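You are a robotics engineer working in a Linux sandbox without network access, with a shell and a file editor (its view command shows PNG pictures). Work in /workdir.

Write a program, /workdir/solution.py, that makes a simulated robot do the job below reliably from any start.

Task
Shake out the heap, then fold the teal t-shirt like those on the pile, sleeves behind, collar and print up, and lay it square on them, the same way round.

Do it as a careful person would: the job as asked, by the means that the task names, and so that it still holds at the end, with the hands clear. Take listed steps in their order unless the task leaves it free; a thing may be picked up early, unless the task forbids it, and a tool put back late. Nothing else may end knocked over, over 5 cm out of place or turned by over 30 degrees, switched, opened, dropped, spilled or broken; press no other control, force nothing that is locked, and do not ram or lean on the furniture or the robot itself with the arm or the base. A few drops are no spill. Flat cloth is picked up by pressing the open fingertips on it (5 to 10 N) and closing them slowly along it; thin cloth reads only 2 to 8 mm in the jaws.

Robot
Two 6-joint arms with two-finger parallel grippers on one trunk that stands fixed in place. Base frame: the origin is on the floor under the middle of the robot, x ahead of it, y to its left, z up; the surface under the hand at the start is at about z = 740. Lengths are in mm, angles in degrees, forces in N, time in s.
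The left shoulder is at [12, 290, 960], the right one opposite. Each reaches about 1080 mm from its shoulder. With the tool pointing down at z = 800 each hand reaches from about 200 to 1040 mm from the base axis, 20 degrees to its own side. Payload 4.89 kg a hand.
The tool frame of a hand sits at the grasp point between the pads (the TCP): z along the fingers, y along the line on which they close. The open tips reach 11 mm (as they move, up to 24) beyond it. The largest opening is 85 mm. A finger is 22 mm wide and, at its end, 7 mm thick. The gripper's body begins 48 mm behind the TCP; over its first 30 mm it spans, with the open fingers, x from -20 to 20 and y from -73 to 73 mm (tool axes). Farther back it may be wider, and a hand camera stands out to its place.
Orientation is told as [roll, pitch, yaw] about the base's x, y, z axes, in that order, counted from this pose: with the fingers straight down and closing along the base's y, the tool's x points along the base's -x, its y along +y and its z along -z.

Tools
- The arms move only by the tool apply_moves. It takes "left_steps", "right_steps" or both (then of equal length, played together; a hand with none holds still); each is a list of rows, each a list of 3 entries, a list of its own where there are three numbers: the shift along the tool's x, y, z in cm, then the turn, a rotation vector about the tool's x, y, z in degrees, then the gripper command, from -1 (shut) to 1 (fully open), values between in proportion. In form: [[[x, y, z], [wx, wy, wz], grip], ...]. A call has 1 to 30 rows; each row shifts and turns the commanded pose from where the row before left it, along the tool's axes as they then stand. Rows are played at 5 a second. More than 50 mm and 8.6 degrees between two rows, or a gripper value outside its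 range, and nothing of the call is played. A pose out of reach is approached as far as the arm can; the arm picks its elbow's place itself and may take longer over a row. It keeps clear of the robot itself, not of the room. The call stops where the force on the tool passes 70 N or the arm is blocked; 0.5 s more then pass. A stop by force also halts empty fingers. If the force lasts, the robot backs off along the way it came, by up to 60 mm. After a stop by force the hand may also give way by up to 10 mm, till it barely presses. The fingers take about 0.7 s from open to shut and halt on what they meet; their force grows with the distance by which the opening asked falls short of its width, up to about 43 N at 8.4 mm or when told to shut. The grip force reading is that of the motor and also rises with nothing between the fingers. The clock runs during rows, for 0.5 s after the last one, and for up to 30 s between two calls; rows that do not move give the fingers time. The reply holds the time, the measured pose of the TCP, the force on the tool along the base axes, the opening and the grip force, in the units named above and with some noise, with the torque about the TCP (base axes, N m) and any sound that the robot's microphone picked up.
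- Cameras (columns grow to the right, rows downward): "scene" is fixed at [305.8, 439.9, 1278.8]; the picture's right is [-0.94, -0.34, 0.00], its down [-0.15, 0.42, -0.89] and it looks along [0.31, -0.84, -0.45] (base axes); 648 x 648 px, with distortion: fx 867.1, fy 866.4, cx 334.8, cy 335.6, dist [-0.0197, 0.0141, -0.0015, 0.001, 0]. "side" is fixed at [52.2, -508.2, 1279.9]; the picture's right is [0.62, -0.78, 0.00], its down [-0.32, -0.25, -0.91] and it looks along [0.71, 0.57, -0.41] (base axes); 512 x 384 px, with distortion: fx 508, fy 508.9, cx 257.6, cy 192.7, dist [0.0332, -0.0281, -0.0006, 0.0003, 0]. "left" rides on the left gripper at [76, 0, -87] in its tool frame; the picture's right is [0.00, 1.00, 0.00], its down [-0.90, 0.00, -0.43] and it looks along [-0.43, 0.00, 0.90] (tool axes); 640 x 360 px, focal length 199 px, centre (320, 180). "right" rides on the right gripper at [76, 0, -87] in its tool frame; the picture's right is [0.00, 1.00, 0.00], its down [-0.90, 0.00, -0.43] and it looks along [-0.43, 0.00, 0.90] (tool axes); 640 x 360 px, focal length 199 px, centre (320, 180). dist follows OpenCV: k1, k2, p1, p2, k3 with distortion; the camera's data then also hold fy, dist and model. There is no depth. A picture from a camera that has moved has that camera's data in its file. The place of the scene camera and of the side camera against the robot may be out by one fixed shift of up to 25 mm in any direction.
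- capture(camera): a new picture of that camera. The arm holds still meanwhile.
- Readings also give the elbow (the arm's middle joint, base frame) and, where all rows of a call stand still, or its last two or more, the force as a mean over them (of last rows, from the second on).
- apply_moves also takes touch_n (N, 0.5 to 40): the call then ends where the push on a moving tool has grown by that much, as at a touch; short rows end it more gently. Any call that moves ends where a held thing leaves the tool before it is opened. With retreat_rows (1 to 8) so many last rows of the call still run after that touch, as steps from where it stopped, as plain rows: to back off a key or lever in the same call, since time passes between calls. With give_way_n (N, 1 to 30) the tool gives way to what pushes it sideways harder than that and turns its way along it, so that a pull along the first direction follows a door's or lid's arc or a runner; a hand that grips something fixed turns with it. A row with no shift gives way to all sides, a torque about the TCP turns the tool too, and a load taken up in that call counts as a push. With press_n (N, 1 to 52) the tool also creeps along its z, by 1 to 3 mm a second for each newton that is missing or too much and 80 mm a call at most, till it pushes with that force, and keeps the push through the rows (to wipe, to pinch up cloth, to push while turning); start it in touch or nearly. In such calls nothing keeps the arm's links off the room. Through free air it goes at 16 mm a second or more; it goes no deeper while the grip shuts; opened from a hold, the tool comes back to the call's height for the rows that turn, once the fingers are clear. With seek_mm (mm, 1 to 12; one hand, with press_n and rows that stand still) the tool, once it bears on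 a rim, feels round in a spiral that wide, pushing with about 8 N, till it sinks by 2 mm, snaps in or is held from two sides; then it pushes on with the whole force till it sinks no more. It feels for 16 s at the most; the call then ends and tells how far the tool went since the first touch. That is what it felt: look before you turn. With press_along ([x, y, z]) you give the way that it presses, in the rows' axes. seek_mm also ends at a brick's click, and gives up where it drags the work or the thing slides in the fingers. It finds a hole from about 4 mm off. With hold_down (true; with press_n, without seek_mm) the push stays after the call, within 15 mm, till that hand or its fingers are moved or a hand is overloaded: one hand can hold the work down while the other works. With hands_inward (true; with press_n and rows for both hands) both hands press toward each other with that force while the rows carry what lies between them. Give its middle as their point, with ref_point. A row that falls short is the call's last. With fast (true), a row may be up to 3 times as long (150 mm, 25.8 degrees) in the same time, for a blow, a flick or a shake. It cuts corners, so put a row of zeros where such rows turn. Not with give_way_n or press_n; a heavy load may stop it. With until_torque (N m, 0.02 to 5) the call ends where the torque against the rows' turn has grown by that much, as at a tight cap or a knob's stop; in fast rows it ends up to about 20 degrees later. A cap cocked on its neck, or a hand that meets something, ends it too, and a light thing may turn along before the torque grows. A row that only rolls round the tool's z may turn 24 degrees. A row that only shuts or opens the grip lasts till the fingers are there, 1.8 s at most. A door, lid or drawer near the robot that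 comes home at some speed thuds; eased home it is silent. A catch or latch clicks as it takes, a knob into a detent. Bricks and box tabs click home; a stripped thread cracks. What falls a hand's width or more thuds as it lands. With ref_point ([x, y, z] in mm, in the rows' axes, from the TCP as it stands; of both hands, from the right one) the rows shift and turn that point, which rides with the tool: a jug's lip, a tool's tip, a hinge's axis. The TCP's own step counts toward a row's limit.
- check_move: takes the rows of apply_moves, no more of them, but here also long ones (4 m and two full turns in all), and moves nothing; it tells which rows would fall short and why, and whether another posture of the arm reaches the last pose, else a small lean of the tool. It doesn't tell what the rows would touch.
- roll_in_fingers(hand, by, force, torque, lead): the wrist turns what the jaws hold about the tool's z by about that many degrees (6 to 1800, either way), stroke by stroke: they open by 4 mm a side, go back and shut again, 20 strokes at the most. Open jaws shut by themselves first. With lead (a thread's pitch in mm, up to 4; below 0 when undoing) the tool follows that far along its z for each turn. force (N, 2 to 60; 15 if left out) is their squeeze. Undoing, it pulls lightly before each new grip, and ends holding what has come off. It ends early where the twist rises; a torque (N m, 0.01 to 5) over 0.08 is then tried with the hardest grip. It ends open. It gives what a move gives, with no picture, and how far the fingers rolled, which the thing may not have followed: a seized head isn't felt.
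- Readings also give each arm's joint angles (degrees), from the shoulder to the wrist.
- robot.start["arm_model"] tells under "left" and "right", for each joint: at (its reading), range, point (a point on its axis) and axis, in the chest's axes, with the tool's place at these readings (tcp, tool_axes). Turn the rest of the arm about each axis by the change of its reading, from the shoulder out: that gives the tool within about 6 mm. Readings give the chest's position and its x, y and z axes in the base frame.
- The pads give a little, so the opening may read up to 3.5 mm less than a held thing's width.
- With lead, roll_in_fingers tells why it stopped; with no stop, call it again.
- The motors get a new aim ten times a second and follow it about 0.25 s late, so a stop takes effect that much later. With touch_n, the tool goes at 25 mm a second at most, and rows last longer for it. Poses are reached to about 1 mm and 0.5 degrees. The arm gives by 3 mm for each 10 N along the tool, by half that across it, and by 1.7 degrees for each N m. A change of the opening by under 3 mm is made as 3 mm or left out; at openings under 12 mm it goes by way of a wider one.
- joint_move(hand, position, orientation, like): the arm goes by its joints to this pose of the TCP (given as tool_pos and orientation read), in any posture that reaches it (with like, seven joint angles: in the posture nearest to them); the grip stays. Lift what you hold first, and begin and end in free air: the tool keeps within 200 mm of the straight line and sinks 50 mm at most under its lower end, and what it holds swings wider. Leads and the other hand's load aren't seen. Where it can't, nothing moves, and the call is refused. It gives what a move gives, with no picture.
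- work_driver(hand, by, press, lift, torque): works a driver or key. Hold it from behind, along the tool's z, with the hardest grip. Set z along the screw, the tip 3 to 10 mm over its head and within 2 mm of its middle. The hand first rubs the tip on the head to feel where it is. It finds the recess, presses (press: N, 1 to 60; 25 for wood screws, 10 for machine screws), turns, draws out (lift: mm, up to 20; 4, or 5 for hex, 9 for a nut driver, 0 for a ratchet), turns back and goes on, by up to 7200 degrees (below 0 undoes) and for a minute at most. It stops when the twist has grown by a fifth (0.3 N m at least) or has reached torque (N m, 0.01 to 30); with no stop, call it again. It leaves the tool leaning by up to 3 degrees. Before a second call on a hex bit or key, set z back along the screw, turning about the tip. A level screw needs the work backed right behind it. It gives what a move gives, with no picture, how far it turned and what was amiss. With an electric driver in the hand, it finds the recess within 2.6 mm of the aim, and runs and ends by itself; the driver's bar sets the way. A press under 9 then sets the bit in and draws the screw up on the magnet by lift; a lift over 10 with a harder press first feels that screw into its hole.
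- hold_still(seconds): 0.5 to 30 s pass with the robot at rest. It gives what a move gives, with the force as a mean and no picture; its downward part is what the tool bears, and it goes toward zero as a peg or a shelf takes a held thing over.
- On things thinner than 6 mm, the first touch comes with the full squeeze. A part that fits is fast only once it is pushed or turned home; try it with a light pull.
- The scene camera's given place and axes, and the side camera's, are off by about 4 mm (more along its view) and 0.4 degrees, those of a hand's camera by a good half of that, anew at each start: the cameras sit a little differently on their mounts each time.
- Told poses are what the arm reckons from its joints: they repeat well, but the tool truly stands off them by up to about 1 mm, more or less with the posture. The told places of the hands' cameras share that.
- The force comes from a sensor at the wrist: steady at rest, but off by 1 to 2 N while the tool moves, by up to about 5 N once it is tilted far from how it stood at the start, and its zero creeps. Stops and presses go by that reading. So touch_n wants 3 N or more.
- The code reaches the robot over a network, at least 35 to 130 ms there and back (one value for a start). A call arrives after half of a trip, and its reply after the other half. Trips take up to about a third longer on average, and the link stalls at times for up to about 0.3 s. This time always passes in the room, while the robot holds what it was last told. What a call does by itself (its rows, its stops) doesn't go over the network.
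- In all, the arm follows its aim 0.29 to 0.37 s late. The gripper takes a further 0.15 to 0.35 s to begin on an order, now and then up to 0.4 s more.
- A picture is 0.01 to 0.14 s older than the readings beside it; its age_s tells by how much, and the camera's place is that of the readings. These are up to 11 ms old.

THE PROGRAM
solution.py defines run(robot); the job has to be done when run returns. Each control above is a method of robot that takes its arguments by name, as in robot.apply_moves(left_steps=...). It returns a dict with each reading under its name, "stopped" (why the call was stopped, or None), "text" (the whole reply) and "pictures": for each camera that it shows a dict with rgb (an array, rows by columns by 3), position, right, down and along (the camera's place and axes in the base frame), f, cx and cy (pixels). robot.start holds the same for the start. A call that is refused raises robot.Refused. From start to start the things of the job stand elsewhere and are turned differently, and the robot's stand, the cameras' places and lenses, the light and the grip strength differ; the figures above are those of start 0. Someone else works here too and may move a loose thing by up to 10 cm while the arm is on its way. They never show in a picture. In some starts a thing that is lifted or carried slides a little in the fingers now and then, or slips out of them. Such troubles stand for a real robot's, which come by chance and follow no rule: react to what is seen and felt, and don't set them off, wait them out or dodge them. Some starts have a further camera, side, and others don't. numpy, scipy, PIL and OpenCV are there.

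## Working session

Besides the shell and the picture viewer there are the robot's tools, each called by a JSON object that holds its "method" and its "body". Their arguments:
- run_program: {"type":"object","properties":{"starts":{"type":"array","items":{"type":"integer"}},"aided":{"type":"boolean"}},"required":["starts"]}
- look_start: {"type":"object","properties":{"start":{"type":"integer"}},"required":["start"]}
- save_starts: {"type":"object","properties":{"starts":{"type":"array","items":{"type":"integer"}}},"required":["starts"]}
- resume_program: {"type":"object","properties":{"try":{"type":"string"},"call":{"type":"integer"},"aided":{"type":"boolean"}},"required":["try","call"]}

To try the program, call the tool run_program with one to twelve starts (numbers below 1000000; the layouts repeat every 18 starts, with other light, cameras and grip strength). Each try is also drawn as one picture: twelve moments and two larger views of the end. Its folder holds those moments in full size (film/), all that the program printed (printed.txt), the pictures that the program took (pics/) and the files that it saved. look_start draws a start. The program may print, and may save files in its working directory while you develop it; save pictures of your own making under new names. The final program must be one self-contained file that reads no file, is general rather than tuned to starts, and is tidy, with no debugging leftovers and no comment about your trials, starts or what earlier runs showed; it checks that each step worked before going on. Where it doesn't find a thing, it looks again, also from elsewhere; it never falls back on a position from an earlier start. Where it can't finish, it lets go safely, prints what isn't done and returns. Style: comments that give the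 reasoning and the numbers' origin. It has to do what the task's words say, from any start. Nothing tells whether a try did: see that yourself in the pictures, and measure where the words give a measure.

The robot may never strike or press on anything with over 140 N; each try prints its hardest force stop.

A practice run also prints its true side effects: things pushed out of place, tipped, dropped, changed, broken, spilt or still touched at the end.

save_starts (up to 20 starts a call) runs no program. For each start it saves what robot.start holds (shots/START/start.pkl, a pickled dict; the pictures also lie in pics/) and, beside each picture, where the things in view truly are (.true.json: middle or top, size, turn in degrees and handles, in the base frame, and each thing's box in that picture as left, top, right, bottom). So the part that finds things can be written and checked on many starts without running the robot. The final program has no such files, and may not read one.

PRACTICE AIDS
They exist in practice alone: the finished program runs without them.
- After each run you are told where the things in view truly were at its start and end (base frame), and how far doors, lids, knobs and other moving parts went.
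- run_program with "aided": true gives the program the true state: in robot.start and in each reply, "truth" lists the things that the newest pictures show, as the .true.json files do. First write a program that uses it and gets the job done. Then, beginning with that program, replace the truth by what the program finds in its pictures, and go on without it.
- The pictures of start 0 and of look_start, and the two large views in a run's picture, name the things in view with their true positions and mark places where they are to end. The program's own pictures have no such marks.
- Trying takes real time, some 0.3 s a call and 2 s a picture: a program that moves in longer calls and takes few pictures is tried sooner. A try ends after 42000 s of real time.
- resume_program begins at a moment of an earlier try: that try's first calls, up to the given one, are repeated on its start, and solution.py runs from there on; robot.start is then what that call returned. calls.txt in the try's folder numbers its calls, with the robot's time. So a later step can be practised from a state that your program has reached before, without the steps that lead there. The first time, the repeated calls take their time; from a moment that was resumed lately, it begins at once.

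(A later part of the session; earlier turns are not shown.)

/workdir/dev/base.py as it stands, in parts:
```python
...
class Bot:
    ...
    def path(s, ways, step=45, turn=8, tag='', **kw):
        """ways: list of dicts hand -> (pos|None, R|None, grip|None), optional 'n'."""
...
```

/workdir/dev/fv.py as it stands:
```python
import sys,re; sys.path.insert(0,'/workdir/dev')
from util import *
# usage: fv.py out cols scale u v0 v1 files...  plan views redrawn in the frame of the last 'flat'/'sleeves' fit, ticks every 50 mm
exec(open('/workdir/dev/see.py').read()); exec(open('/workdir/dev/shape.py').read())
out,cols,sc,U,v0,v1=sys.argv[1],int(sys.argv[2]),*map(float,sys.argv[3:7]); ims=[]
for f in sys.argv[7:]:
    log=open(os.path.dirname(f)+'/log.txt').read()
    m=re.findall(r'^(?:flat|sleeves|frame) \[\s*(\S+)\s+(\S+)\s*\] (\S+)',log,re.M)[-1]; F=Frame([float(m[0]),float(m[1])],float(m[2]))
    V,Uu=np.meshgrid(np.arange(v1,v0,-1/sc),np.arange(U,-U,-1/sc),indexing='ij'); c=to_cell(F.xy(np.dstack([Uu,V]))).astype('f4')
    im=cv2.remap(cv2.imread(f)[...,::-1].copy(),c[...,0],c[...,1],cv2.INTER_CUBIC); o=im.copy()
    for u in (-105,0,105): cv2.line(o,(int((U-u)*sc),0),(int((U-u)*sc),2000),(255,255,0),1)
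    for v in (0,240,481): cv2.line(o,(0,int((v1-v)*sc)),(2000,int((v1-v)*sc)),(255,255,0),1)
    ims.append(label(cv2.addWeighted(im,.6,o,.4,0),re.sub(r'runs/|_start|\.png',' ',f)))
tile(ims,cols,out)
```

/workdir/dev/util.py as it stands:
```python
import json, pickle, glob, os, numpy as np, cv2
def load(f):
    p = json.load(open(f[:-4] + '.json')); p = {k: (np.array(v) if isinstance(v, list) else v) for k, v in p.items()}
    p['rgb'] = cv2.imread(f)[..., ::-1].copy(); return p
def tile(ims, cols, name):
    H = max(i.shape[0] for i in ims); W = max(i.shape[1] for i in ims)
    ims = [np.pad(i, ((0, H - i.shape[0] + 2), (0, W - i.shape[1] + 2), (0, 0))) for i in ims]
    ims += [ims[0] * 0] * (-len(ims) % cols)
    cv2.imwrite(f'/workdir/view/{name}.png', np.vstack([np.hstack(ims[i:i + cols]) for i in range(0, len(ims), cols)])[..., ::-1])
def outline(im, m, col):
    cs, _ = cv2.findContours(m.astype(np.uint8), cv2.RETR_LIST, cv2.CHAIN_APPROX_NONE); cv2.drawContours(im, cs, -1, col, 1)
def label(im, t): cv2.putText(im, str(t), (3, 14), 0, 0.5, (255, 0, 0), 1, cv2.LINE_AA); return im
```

View /workdir/start0/pics/000_scene.png

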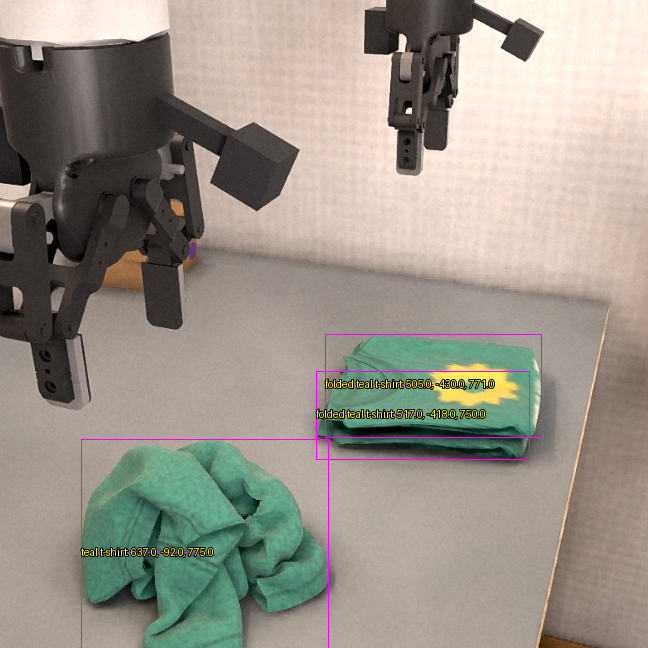

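```bash
cd /workdir; python3 dev/fv.py a 4 0.7 300 -40 520 runs/008_start2/v0[6-9]*.png runs/008_start1/v0[5-9]*.png; ls runs/008_start1; cat runs/008_start1/log.txt | cut -c1-260 | tail -42
```

```text
calls.txt
film
film.png
log.txt
pics
printed.txt
solution.py
v01_pile.png
v02_heap.png
v03_strip.png
v04_diag.png
v05_flat.png
v06_side1.png
v07_side2.png
v08_half.png
v09_end.png
  pic left t=72.0 [[[925, 233, 757], [925, 51, 749], [563, -39, 745], [628, 226, 759]], [464, 213, 742]] 0.69 783.0
  pic right t=72.0 [[[925, 233, 757], [925, 51, 749], [563, -39, 745], [628, 226, 759]], [464, 213, 742]] 0.69 783.0
side1 [448. 216.] 0 0.50 spill 0.00 collar:1.0/0.6 shoulder:0.3/0.7 sleeve:0.0/0.8 side:0.0/0.9 hem:0.5/0.8 yellow 0
  [ 1381] t=74.0   | l [599, 97, 951] [0, 6, 0] F[0.2, -0.4, -0.9] o85.1 | r [905, 37, 948] [9, -16, -1] F[0.0, -1.3, 0.6] o85.1
  [ 1393] t=76.4   | l [601, -23, 746] [0, -20, -91] F[-0.4, -0.4, 0.0] o40.9 | r [908, 39, 746] [0, -15, -1] F[-0.5, 0.1, 1.0] o39.9
  [ 1448] t=79.9 {'press_n': 7.0}  | l [602, -24, 746] [0, -20, -91] F[0.5, -0.2, 6.1] o3.6 | r [909, 40, 745] [0, -15, -1] F[-1.0, -1.8, 7.1] o0.0
EMPTY
  [ 1466] t=81.8   | l [601, -24, 803] [0, -20, -91] F[-0.1, 0.5, 0.1] o29.7 | r [909, 39, 801] [0, -16, -1] F[0.3, -0.9, 0.6] o30.0
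  [ 1474] t=83.3   | l [602, -23, 743] [0, -20, -91] F[-0.3, 0.1, 0.9] o54.8 | r [906, 39, 743] [0, -15, -1] F[0.2, -0.8, 1.1] o54.8
  [ 1538] t=86.9 {'press_n': 7.0}  | l [602, -23, 746] [0, -20, -91] F[0.0, -0.5, 7.3] o4.3 | r [907, 39, 745] [0, -15, -1] F[0.9, -0.2, 6.3] o3.6
  [ 1574] t=89.1   | l [604, 221, 754] [0, -20, -91] F[-0.3, -1.0, 2.2] o4.3 | r [908, 149, 752] [9, -29, -3] F[-1.3, -2.1, 3.6] o3.6
  [ 1594] t=90.5   | l [603, 221, 813] [0, -20, -91] F[-0.1, 0.5, -0.9] o30.4 | r [908, 150, 811] [9, -29, -3] F[-0.7, -2.3, 1.3] o30.4
  [ 1601] t=92.4   | l [644, 355, 1150] [0, 5, 0] F[-0.5, 0.1, 0.3] o85.1 | r [644, 55, 1150] [1, 4, 0] F[-0.1, 0.4, 0.2] o85.1
  pic left t=92.4 [[[940, 188, 753], [928, 163, 764], [613, 194, 782], [641, 219, 756]], [475, 207, 742]] 0.4 795.0
  pic right t=92.4 [[[940, 188, 753], [928, 163, 764], [613, 194, 782], [641, 219, 756]], [475, 207, 742]] 0.4 795.0
side2 [472. 316.] -4 0.25 spill 0.04 collar:0.0/0.3 shoulder:0.0/0.2 sleeve:0.0/0.0 side:0.0/1.0 hem:0.0/0.8 yellow 0
half across 0 turn 30
  [ 1611] t=95.2   | l [910, 285, 744] [0, 0, -1] F[-0.1, -0.1, 0.1] o39.6 | r [907, 115, 748] [0, -30, -1] F[-0.4, -2.0, 3.5] o39.9
  [ 1643] t=97.3 {'press_n': 7.0}  | l [911, 284, 742] [0, 0, -1] F[-0.2, -3.6, 7.1] o0.0 | r [908, 117, 748] [0, -30, -1] F[-0.9, -0.2, 7.5] o3.6
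EMPTY
  [ 1679] t=99.5   | l [911, 285, 798] [0, 0, 0] F[0.3, -0.9, -0.3] o30.0 | r [908, 116, 804] [0, -30, -1] F[-0.3, -1.9, 0.6] o30.4
  [ 1690] t=101.1   | l [909, 286, 742] [0, 0, -1] F[-0.2, -0.2, 0.7] o55.1 | r [907, 117, 746] [0, -30, -1] F[-0.2, -1.7, 3.2] o55.4
  [ 1785] t=107.2 {'press_n': 7.0}  | l [909, 284, 742] [0, 0, -1] F[-1.1, -3.4, 6.5] o0.0 | r [907, 119, 749] [0, -30, -1] F[0.4, 0.7, 8.0] o5.9
  [ 1837] t=110.7   | l [476, 292, 761] [0, -30, -1] F[0.2, -0.9, -0.2] o0.0 | r [475, 123, 761] [0, -30, -1] F[-0.3, -1.8, 2.2] o5.9
  [ 1857] t=112.0   | l [477, 292, 820] [0, -30, -1] F[0.5, -0.6, 0.0] o30.0 | r [475, 124, 821] [0, -30, 0] F[-0.7, -1.8, 1.6] o30.0
  [ 1866] t=114.4   | l [538, 336, 1050] [0, 5, 0] F[0.2, -0.3, -0.6] o84.8 | r [538, 78, 1050] [0, 5, 0] F[0.3, 0.2, 0.0] o85.1
  pic left t=114.4 [[[549, 46, 752], [496, 98, 773], [562, 193, 767], [622, 197, 757]], [467, 234, 742]] 0.23 813.0
  pic right t=114.4 [[[549, 46, 752], [496, 98, 773], [562, 193, 767], [622, 197, 757]], [467, 234, 742]] 0.23 813.0
half [143. 246.] -20 0.17 spill 0.00 collar:0.0/0.0 shoulder:0.0/0.0 sleeve:0.0/0.0 side:0.6/0.0 hem:0.6/0.1 yellow 0
half extent [[-163.0, -6.0], [90.0, 212.0]] 209.6840354603841 -8.033900744781011
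carry across 1 turn 0
  [ 1885] t=118.0   | l [636, 280, 749] [0, 0, -91] F[0.4, 0.3, 0.1] o50.5 | r [634, 115, 748] [0, 0, 89] F[-0.3, -0.3, 1.1] o49.5
  [ 1908] t=120.1 {'press_n': 7.0}  | l [636, 280, 741] [0, 0, -91] F[-0.3, 0.2, 0.4] o0.0 | r [633, 115, 748] [0, 0, 89] F[-1.5, -0.5, 6.8] o0.0
  [ 1924] t=122.0   | l [525, 282, 1019] [0, 0, -91] F[0.7, 0.2, -0.8] o0.0 | r [522, 118, 1018] [0, 0, 89] F[0.1, 0.3, -0.5] o0.0
  [ 1927] t=125.3   | l [524, -119, 997] [0, -10, -70] F[0.1, 0.1, 0.6] o0.0 | r [582, -273, 997] [0, 0, 110] F[-0.1, 0.1, 0.7] o0.0
end turn 0
  pic right t=125.3 [[[574, 35, 751], [509, 75, 770], [576, 187, 767], [634, 198, 755]], [474, 222, 742]] 0.24 811.0
  pic scene t=125.3 [[[574, 35, 751], [509, 75, 770], [576, 187, 767], [634, 198, 755]], [474, 222, 742]] 0.24 811.0
  [ 1930] t=127.8   | l [305, -200, 796] [0, -22, -70] F[0.5, 0.3, -0.3] o0.0 | r [361, -352, 797] [0, 0, 110] F[0.2, -0.1, 0.2] o0.0
  [ 1931] t=129.3   | l [305, -199, 856] [0, -22, -70] F[0.5, 0.1, 0.4] o30.0 | r [360, -352, 858] [0, 0, 110] F[0.2, -0.2, 0.1] o30.0
  [ 1933] t=131.8   | l [401, 539, 1121] [0, 0, 0] F[0.2, 0.0, 0.2] o85.1 | r [405, -241, 1080] [0, 5, 0] F[0.1, -0.5, -0.6] o84.8
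  pic right t=131.8 [[[574, 35, 751], [509, 75, 770], [576, 187, 767], [634, 198, 755]], [474, 222, 742]] 0.24 811.0
```

View /workdir/view/a.png

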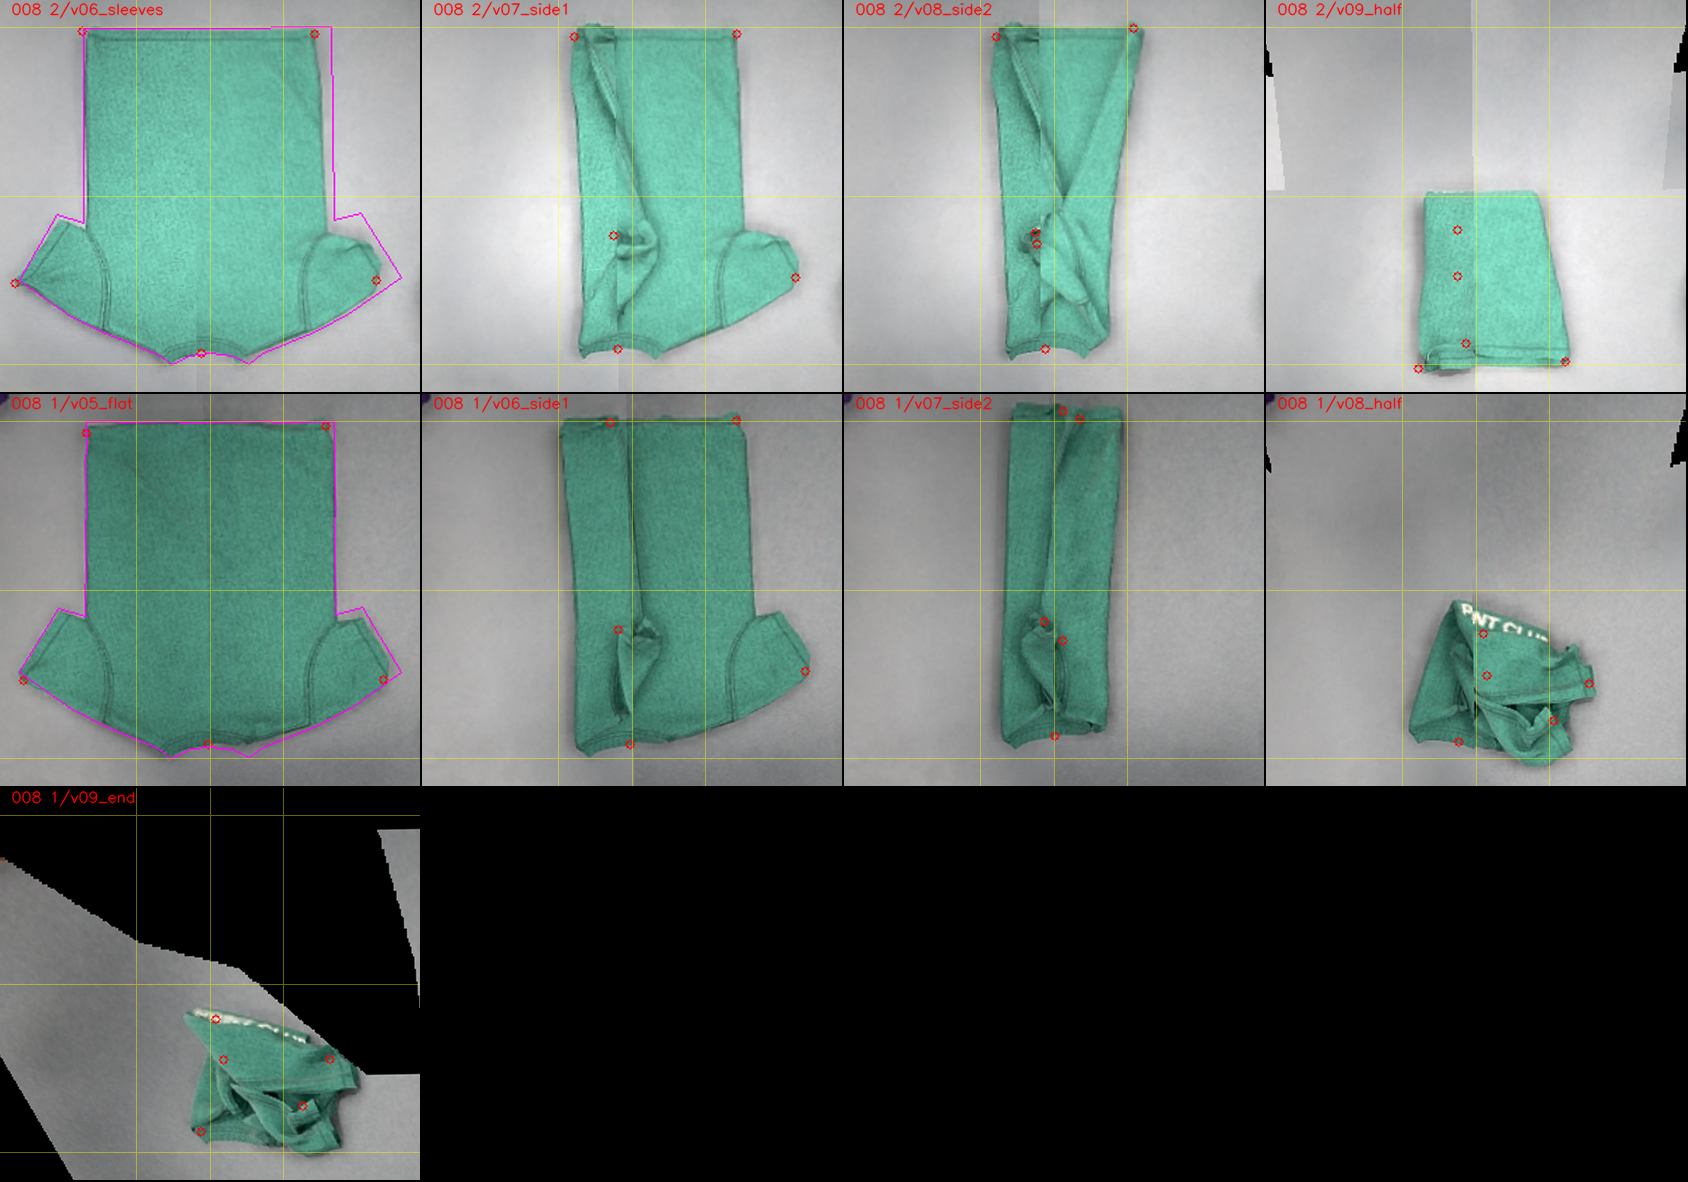

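```bash
cd /workdir; cat dev/util.py; python3 - <<'E'
import sys; sys.path.insert(0,'dev')
from util import *
fs=['runs/008_start2/film/07_90s.png','runs/008_start2/film/08_107s.png','runs/008_start2/film/09_123s.png','runs/008_start1/film/07_84s.png']
import glob
print(glob.glob('runs/008_start1/film/*'))
for f in glob.glob('runs/008_start2/film/*')[:1]: print(cv2.imread(f).shape)
ims=[cv2.resize(cv2.imread(f)[...,::-1],None,fx=1.3,fy=1.3,interpolation=cv2.INTER_CUBIC) for f in ['runs/008_start2/pics/046_left.png','runs/008_start2/pics/058_right.png','runs/008_start2/pics/079_left.png','runs/008_start2/pics/080_right.png']]
tile(ims,2,'a')
E
cat runs/008_start2/calls.txt | cut -c1-120 | sed -n 34,50p
```

```text
import json, pickle, glob, os, numpy as np, cv2
def load(f):
    p = json.load(open(f[:-4] + '.json')); p = {k: (np.array(v) if isinstance(v, list) else v) for k, v in p.items()}
    p['rgb'] = cv2.imread(f)[..., ::-1].copy(); return p
def tile(ims, cols, name):
    H = max(i.shape[0] for i in ims); W = max(i.shape[1] for i in ims)
    ims = [np.pad(i, ((0, H - i.shape[0] + 2), (0, W - i.shape[1] + 2), (0, 0))) for i in ims]
    ims += [ims[0] * 0] * (-len(ims) % cols)
    cv2.imwrite(f'/workdir/view/{name}.png', np.vstack([np.hstack(ims[i:i + cols]) for i in range(0, len(ims), cols)])[..., ::-1])
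def outline(im, m, col):
    cs, _ = cv2.findContours(m.astype(np.uint8), cv2.RETR_LIST, cv2.CHAIN_APPROX_NONE); cv2.drawContours(im, cs, -1, col, 1)
def label(im, t): cv2.putText(im, str(t), (3, 14), 0, 0.5, (255, 0, 0), 1, cv2.LINE_AA); return im
['runs/008_start1/film/04_50s.png', 'runs/008_start1/film/11_132s.png', 'runs/008_start1/film/06_72s.png', 'runs/008_start1/film/03_38s.png', 'runs/008_start1/film/01_15s.png', 'runs/008_start1/film/10_122s.png', 'runs/008_start1/film/09_114s.png', 'runs/008_start1/film/00_0s.png', 'runs/008_start1/film/02_23s.png', 'runs/008_start1/film/07_87s.png', 'runs/008_start1/film/05_67s.png', 'runs/008_start1/film/08_100s.png']
(400, 640, 3)
34 65.7 s apply_moves
35 67.4 s apply_moves
36 67.5 s capture
37 67.6 s capture
38 69.3 s apply_moves
39 71.6 s apply_moves
40 77.8 s apply_moves
41 80.1 s apply_moves
42 81.5 s apply_moves
43 83.3 s apply_moves
44 83.4 s capture
45 83.5 s capture
46 85.4 s apply_moves
47 87.7 s apply_moves
48 90.2 s apply_moves
49 92.0 s apply_moves
50 93.5 s apply_moves
```

View /workdir/view/a.png

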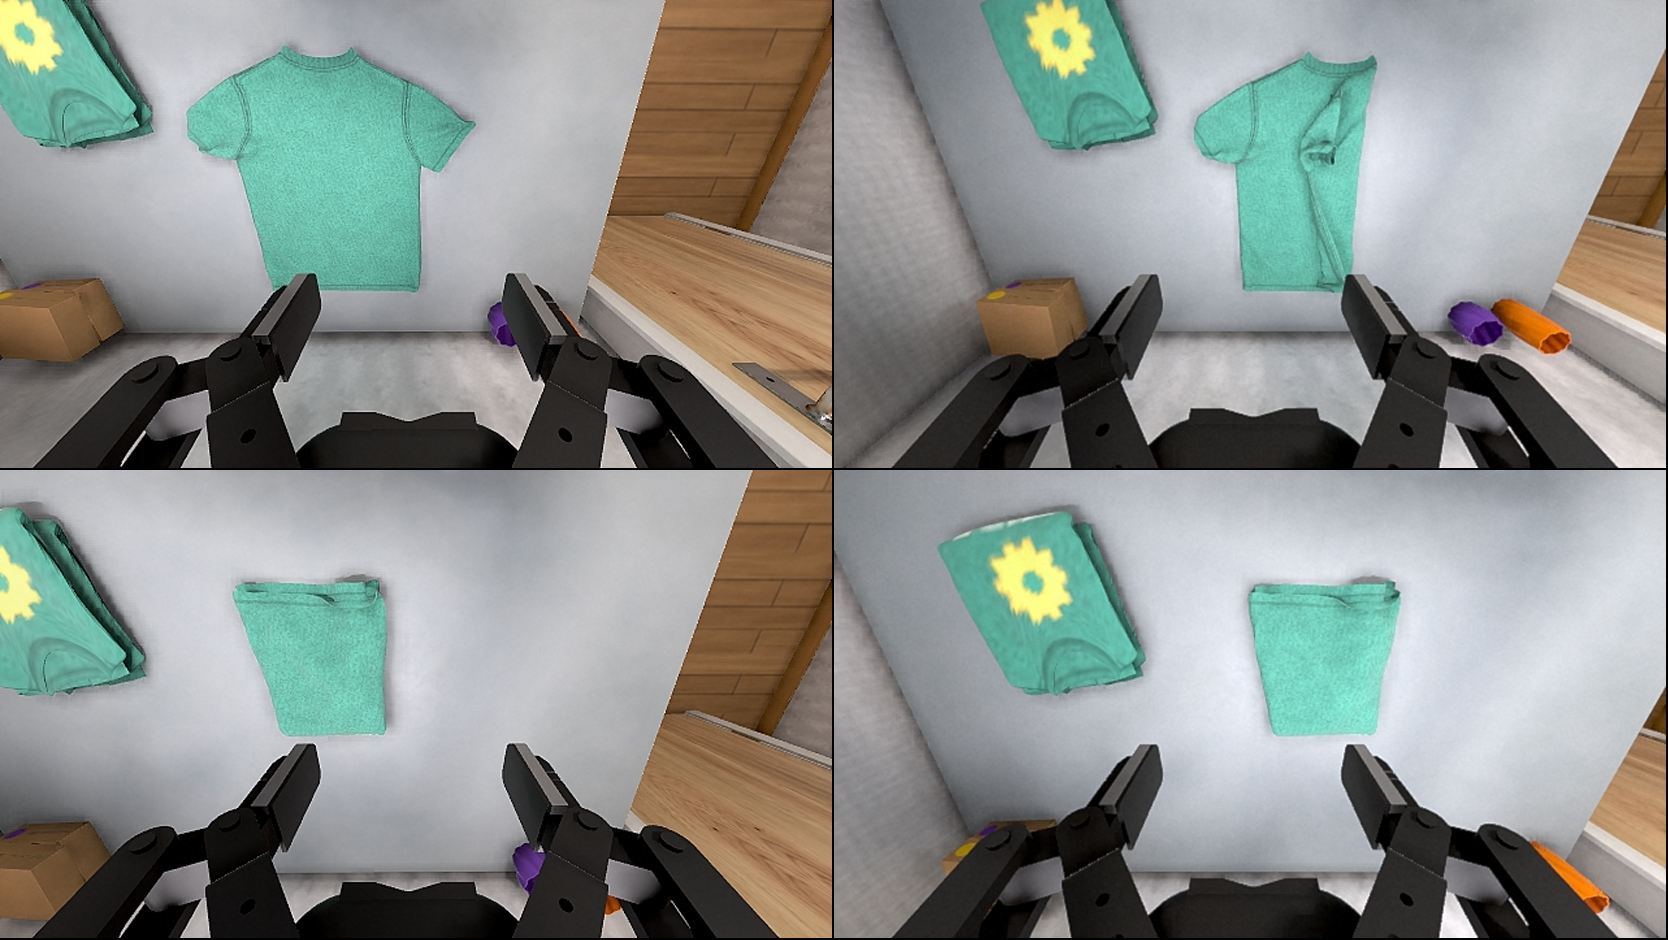

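```bash
cd /workdir; python3 dev/fv.py a 3 0.85 310 -40 520 runs/008_start{0,3,4,5,6,9,12,13,17}/v05_flat.png; grep -h -E "^(layout|table|pile|flat)" runs/008_start{0,3,4,5,6,9,12,13,17}/log.txt | cut -c1-150; python3 -c "
import json
for t in json.load(open('shots/0/pics/000_right.true.json'))['things']: print(t)"
```

```text
layout 0 fast across 0
pile [ 511. -426.] 7.7 0.82 gear [  0. -46.] truth None None
pile [ 508. -430.] 8.7 0.88 gear [  5. -43.] truth [505.0, -430.0, 771.0] -80.0
table 338.0 510.0 cy 0.9051623351334683
flat [382.   8.] 0 0.66 spill 0.00 collar:1.0/0.8 shoulder:0.9/0.9 sleeve:0.4/0.2 side:0.8/0.9 hem:0.7/0.8 yellow 0
layout 3 long across 1
pile [ 461. -426.] -19.4 0.85 gear [  0. -45.] truth None None
pile [ 457. -432.] -18.4 0.87 gear [  6. -43.] truth [457.0, -426.0, 771.0] -107.0
table 239.0 554.0 cy 11.708325385510648
flat [386.   2.] 1 0.74 spill 0.00 collar:0.9/0.9 shoulder:0.9/0.8 sleeve:0.4/0.2 side:1.0/1.0 hem:1.0/0.9 yellow 0
layout 4 long across 0
pile [ 665. -517.] 7.3 0.75 gear [ -2. -41.] truth None None
pile [ 668. -524.] 8.7 0.88 gear [  4. -43.] truth [664.0, -522.0, 771.0] -80.0
table 490.0 410.0 cy 0
flat [505.  13.] -2 0.67 spill 0.00 collar:0.8/0.9 shoulder:0.8/1.0 sleeve:0.3/0.4 side:0.8/0.9 hem:0.8/0.7 yellow 0
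layout 5 plain across 1
pile [ 615. -276.] -2.6 0.89 gear [  3. -44.] truth None None
pile [ 616. -279.] -2.3 0.86 gear [  4. -43.] truth [617.0, -282.0, 771.0] -91.0
table 388.0 654.0 cy 139.80354418105293
flat [416. 147.] 0 0.65 spill 0.00 collar:0.7/0.9 shoulder:0.8/0.9 sleeve:0.3/0.3 side:0.8/0.8 hem:0.9/0.8 yellow 0
layout 6 long across 0
pile [ 502. -292.] -1.2 0.88 gear [  3. -45.] truth None None
pile [ 499. -295.] -0.7 0.85 gear [  6. -43.] truth [499.0, -291.0, 771.0] -90.0
table 336.0 660.0 cy 120.62607804961428
flat [383. 129.] -2 0.69 spill 0.00 collar:1.0/1.0 shoulder:0.9/1.0 sleeve:0.2/0.3 side:0.8/0.9 hem:0.8/0.9 yellow 0
layout 9 plain across 1
pile [ 480. -336.] 14.2 0.85 gear [  2. -46.] truth None None
pile [ 478. -339.] 14.7 0.87 gear [  4. -43.] truth [478.0, -337.0, 771.0] -73.0
table 240.0 646.0 cy 100.04187393004841
flat [392. 103.] 0 0.67 spill 0.00 collar:0.9/0.8 shoulder:0.9/0.6 sleeve:0.3/0.2 side:0.9/0.9 hem:0.7/1.0 yellow 0
layout 12 short across 1
pile [ 566. -321.] -4.8 0.86 gear [  2. -44.] truth None None
pile [ 564. -323.] -4.6 0.89 gear [  5. -43.] truth [563.0, -320.0, 771.0] -93.0
table 386.0 606.0 cy 99.16632688950429
flat [412. 100.] 0 0.71 spill 0.00 collar:0.8/0.8 shoulder:0.9/0.8 sleeve:0.4/0.3 side:0.9/1.0 hem:0.7/0.8 yellow 0
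layout 13 fast across 0
pile [ 572. -290.] 13.6 0.87 gear [  3. -45.] truth None None
pile [ 572. -292.] 14.0 0.89 gear [  4. -44.] truth [570.0, -289.0, 771.0] -74.0
table 382.0 662.0 cy 146.21410627290942
flat [396. 155.] -2 0.69 spill 0.00 collar:0.8/1.0 shoulder:0.8/1.0 sleeve:0.5/0.4 side:0.8/1.0 hem:0.8/0.5 yellow 0
layout 17 short across 1
pile [ 668. -290.] 6.5 0.89 gear [  3. -43.] truth None None
pile [ 669. -292.] 6.4 0.88 gear [  5. -43.] truth [666.0, -290.0, 771.0] -82.0
table 440.0 654.0 cy 134.9637336140911
flat [465. 152.] -3 0.71 spill 0.00 collar:0.9/0.9 shoulder:0.9/1.0 sleeve:0.3/0.3 side:1.0/0.9 hem:0.9/0.7 yellow 0
{'name': 'teal t-shirt', 'centre': [637.0, -92.0, 775.0], 'corners': [[520.0, -113.0, 743.0], [720.0, -149.0, 799.0], [726.0, -54.0, 770.0], [571.0, 12.0, 745.0]], 'top_z': 842.0, 'own_corners': [[684.0, -138.0, 741.0], [620.0, -110.0, 741.0], [603.0, 9.0, 741.0], [662.0, -54.0, 741.0]], 'lies_open': 0.17, 'neck': [651.0, -69.0, 816.0], 'box': [396, 132, 484, 232]}
{'name': 'folded teal t-shirt', 'centre': [505.0, -430.0, 771.0], 'size': [215.0, 244.0, 21.0], 'yaw': -80.0, 'tilt': 0, 'foot_top_z': [761.0, 781.0], 'box': [197, 53, 331, 187]}
{'name': 'folded teal t-shirt', 'centre': [517.0, -418.0, 750.0], 'size': [215.0, 244.0, 21.0], 'yaw': -83.0, 'tilt': 0, 'foot_top_z': [738.0, 762.0], 'box': [307, 59, 333, 178]}
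```

View /workdir/view/a.png

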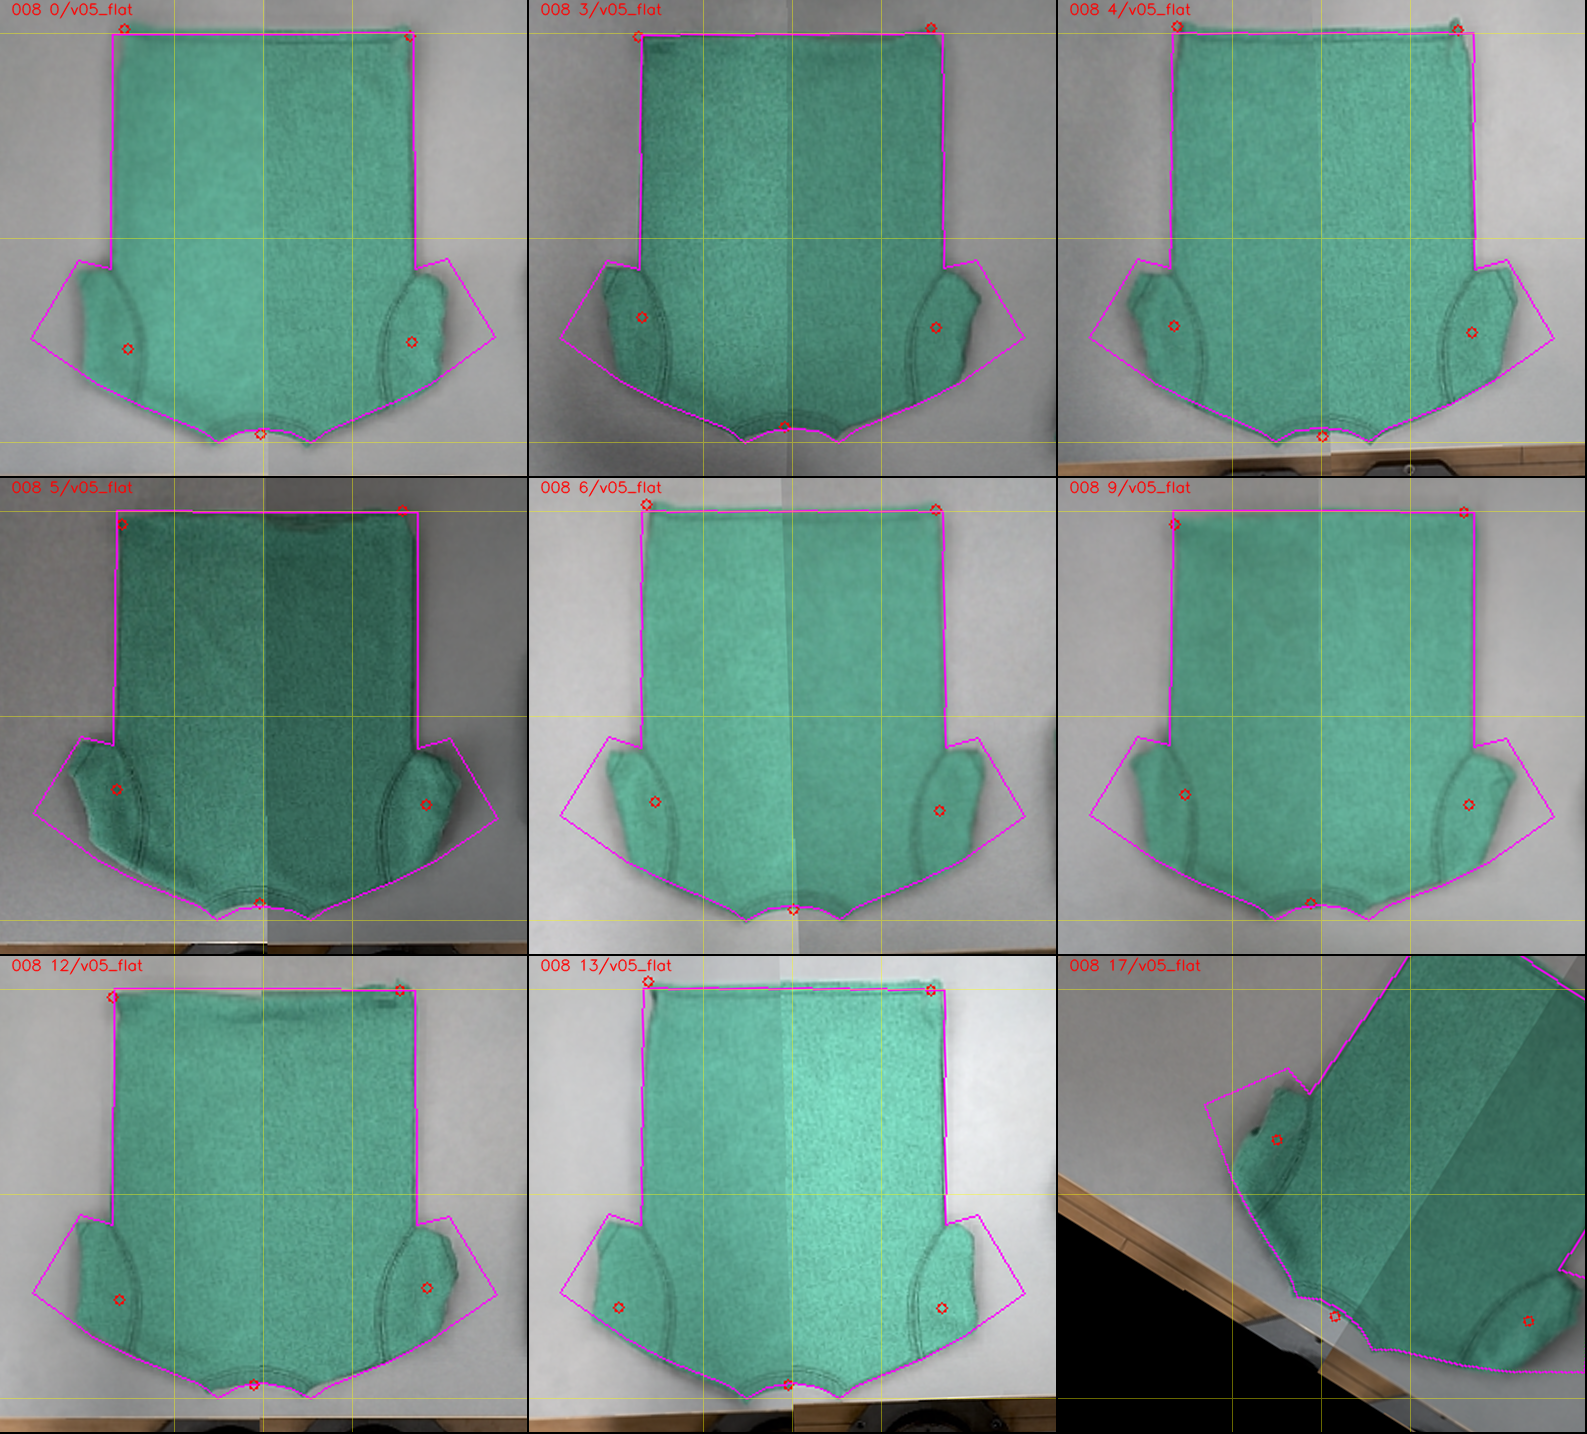

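```bash
cd /workdir; cat dev/kin.py; for n in 0 3 6 12 4 5; do echo $n; tail -4 runs/008_start$n/calls.txt; tail -4 runs/008_start$n/log.txt | cut -c1-200; done
```

```text
import numpy as np
from scipy.spatial.transform import Rotation as Rot
DOWN = np.diag([-1.0, 1.0, -1.0])
def ori(roll=0, pitch=0, yaw=0):
    return Rot.from_euler('xyz', [roll, pitch, yaw], degrees=True).as_matrix() @ DOWN
def stretch(h, p, R):
    """shoulder-wrist distance (max 817), and joint-5 angle away from 90"""
    sg = 1 if h == 'left' else -1
    a = R[:, 2]; W = np.array(p, float) - 242 * a - [60, sg * 420, 960]
    r = np.hypot(W[0], W[1]); 
    th = np.arctan2(W[1], W[0]) + sg * np.arcsin(min(1, 134 / r))
    e = np.array([np.cos(th), np.sin(th), 0]); n = np.array([-np.sin(th), np.cos(th), 0])
    ax = np.cross(a, n); s5 = np.linalg.norm(ax); ax /= s5
    P = W - 100 * ax
    return np.hypot(P @ e, P[2]), np.degrees(np.arcsin(a @ n))
if __name__ == '__main__':
    print(stretch('right', [599.4, -55.3, 1334.6], ori()))
    print(stretch('left', [552.0, 96.6, 1065.9], ori()))
    for pit in (0,-30,-60,-90):
        print(pit,[ [int(stretch('left',[x,y,z],ori(0,pit,0))[0]) for z in (1300,1400,1500,1600)] for x,y in ((600,0),(600,200),(750,200),(500,200))])
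    for p in ([780,-420,790],[780,-310,790],[560,-420,790]):
        print(p,[int(stretch('left',p,ori(0,pit,-48))[0]) for pit in (0,-30,-45,-60,-80)])

def links(h, p, R):
    """capsules (a, b, r) of one arm for TCP p and tool axes R"""
    sg = 1 if h == 'left' else -1
    B = np.array([60, sg * 420, 960.]); a = R[:, 2]; W = np.array(p, float) - 242 * a - B
    r = np.hypot(W[0], W[1]); th = np.arctan2(W[1], W[0]) + sg * np.arcsin(min(1, 134 / r))
    e = np.array([np.cos(th), np.sin(th), 0]); n = np.array([-np.sin(th), np.cos(th), 0]); z = np.array([0, 0, 1.])
    ax = np.cross(a, n); ax /= np.linalg.norm(ax)
    P = W - 100 * ax; Q = P + sg * 134 * n
    d = min(np.linalg.norm(Q), 816.9); al = np.arctan2(Q[2], Q @ e) + np.arccos((425 ** 2 + d * d - 392 ** 2) / (2 * 425 * d))
    E = 425 * (np.cos(al) * e + np.sin(al) * z); o = -sg * 138 * n
    p = np.array(p, float)
    return [(B + o, B + E + o, 55), (B + E + o, B + E, 60), (B + E, B + Q, 42), (B + Q + sg * 20 * n, B + P, 42), (B + P - 20 * ax, B + W, 42), (B + W - 20 * a, p - 90 * a, 42),
            (p - 65 * a - 40 * R[:, 1], p - 65 * a + 40 * R[:, 1], 22), (p - 60 * a, p + 12 * a, 22), (p - 87 * a + 76 * R[:, 0], p - 100 * a, 25)]
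NAMES = 'upper elbow fore w1 w2 w3 body fingers cam'.split()
T = np.linspace(0, 1, 12)[:, None]
def clearance(L, Rr):
    A = links('left', *L); Bq = links('right', *Rr); best = (1e9,)
    for i, (a, b, r) in enumerate(A):
        pa = a + T * (b - a)
        for j, (c, d, s) in enumerate(Bq):
            dist = np.linalg.norm(pa[:, None] - (c + T * (d - c))[None], axis=-1).min() - r - s
            if dist < best[0]: best = (round(dist), NAMES[i], NAMES[j])
    return best
0
32 57.0 s apply_moves
33 59.4 s apply_moves
34 59.4 s capture
35 59.5 s capture
  [ 1221] t=59.4   | l [600, 151, 1149] [0, 5, 0] F[-0.3, -0.2, 0.2] o85.1 | r [600, -148, 1148] [0, 5, 0] F[-0.7, 0.1, 0.2] o85.1
  pic left t=59.4 [[[869, 171, 742], [861, -164, 746], [499, -166, 741], [493, 169, 741]], [391, 13, 742]] 0.94 768.0
  pic right t=59.4 [[[869, 171, 742], [861, -164, 746], [499, -166, 741], [493, 169, 741]], [391, 13, 742]] 0.94 768.0
flat [382.   8.] 0 0.66 spill 0.00 collar:1.0/0.8 shoulder:0.9/0.9 sleeve:0.4/0.2 side:0.8/0.9 hem:0.7/0.8 yellow 0
3
32 61.2 s apply_moves
33 63.0 s apply_moves
34 63.1 s capture
35 63.2 s capture
  [ 1281] t=63.0   | l [599, 163, 1149] [0, 5, 0] F[-0.4, 0.4, -0.4] o85.3 | r [602, -139, 1152] [0, 5, 0] F[-0.6, 0.1, 0.2] o85.3
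  pic left t=63.0 [[[861, 191, 745], [875, -152, 751], [524, -165, 741], [530, 182, 741]], [403, 12, 742]] 0.92 768.0
  pic right t=63.0 [[[861, 191, 745], [875, -152, 751], [524, -165, 741], [530, 182, 741]], [403, 12, 742]] 0.92 768.0
flat [386.   2.] 1 0.74 spill 0.00 collar:0.9/0.9 shoulder:0.9/0.8 sleeve:0.4/0.2 side:1.0/1.0 hem:1.0/0.9 yellow 0
6
32 60.1 s apply_moves
33 62.3 s apply_moves
34 62.4 s capture
35 62.5 s capture
  [ 1323] t=62.3   | l [600, 272, 1150] [0, 5, 0] F[0.1, 0.2, -0.1] o85.3 | r [600, -29, 1150] [0, 5, 0] F[-0.3, 0.2, 0.0] o84.8
  pic left t=62.3 [[[878, 283, 742], [860, -55, 742], [506, -49, 741], [529, 286, 741]], [396, 129, 742]] 0.94 766.0
  pic right t=62.3 [[[878, 283, 742], [860, -55, 742], [506, -49, 741], [529, 286, 741]], [396, 129, 742]] 0.94 766.0
flat [383. 129.] -2 0.69 spill 0.00 collar:1.0/1.0 shoulder:0.9/1.0 sleeve:0.2/0.3 side:0.8/0.9 hem:0.8/0.9 yellow 0
12
32 56.1 s apply_moves
33 58.1 s apply_moves
34 58.2 s capture
35 58.2 s capture
  [ 1190] t=58.1   | l [622, 248, 1151] [0, 5, 0] F[0.9, 0.1, -0.4] o85.1 | r [620, -50, 1149] [0, 5, 0] F[0.9, -0.1, -0.1] o85.1
  pic left t=58.1 [[[885, 278, 742], [892, -59, 751], [542, -93, 741], [528, 270, 741]], [428, 111, 742]] 0.93 769.0
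  pic right t=58.1 [[[885, 278, 742], [892, -59, 751], [542, -93, 741], [528, 270, 741]], [428, 111, 742]] 0.93 769.0
flat [412. 100.] 0 0.71 spill 0.00 collar:0.8/0.8 shoulder:0.9/0.8 sleeve:0.4/0.3 side:0.9/1.0 hem:0.7/0.8 yellow 0
4
32 66.9 s apply_moves
33 68.6 s apply_moves
34 68.7 s capture
35 68.8 s capture
  [ 1401] t=68.6   | l [723, 152, 1152] [0, 4, 0] F[-0.7, 0.4, 0.7] o85.2 | r [723, -151, 1152] [0, 5, 0] F[-0.2, 0.0, 1.0] o85.2
  pic left t=68.6 [[[999, 166, 746], [984, -165, 752], [627, -169, 741], [647, 182, 741]], [513, 13, 742]] 0.95 769.0
  pic right t=68.6 [[[999, 166, 746], [984, -165, 752], [627, -169, 741], [647, 182, 741]], [513, 13, 742]] 0.95 769.0
flat [505.  13.] -2 0.67 spill 0.00 collar:0.8/0.9 shoulder:0.8/1.0 sleeve:0.3/0.4 side:0.8/0.9 hem:0.8/0.7 yellow 0
5
31 55.9 s apply_moves
32 58.7 s apply_moves
33 58.8 s capture
34 58.9 s capture
  [ 1147] t=58.7   | l [623, 290, 1150] [0, 5, 0] F[-0.6, -0.1, 0.0] o85.1 | r [623, -9, 1150] [0, 5, 0] F[-0.6, 0.2, -0.8] o85.1
  pic left t=58.7 [[[882, 314, 742], [898, -16, 742], [552, -45, 746], [570, 320, 741]], [435, 152, 742]] 0.93 765.0
  pic right t=58.7 [[[882, 314, 742], [898, -16, 742], [552, -45, 746], [570, 320, 741]], [435, 152, 742]] 0.93 765.0
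flat [416. 147.] 0 0.65 spill 0.00 collar:0.7/0.9 shoulder:0.8/0.9 sleeve:0.3/0.3 side:0.8/0.8 hem:0.9/0.8 yellow 0
```

```bash
cd /workdir; ls runs/008_start3/pics | tr '\n' ' '; python3 - <<'E'
import sys; sys.path.insert(0,'dev')
from util import *
ims=[]
for n in (3,6,12,0):
    sc=sorted(glob.glob(f'runs/008_start{n}/pics/*_scene.png'))[-1]; k=int(os.path.basename(sc)[:3])
    ims.append(label(cv2.imread(sc)[...,::-1].copy(),n))
for n in (3,6,12,0):
    sc=sorted(glob.glob(f'runs/008_start{n}/pics/*_scene.png'))[-1]; k=int(os.path.basename(sc)[:3])
    ims.append(cv2.imread(f'runs/008_start{n}/pics/{k-1:03d}_left.png')[...,::-1].copy())
ims=[cv2.resize(i,None,fx=.7,fy=.7) for i in ims]
tile(ims,4,'a')
E
```

```text
000_left.json 000_left.png 000_right.json 000_right.png 000_scene.json 000_scene.png 000_side.json 000_side.png 002_left.json 002_left.png 003_right.json 003_right.png 005_right.json 005_right.png 008_right.json 008_right.png 017_left.json 017_left.png 028_left.json 028_left.png 029_right.json 029_right.png 038_left.json 038_left.png 039_scene.json 039_scene.png 044_left.json 044_left.png 045_right.json 045_right.png 
```

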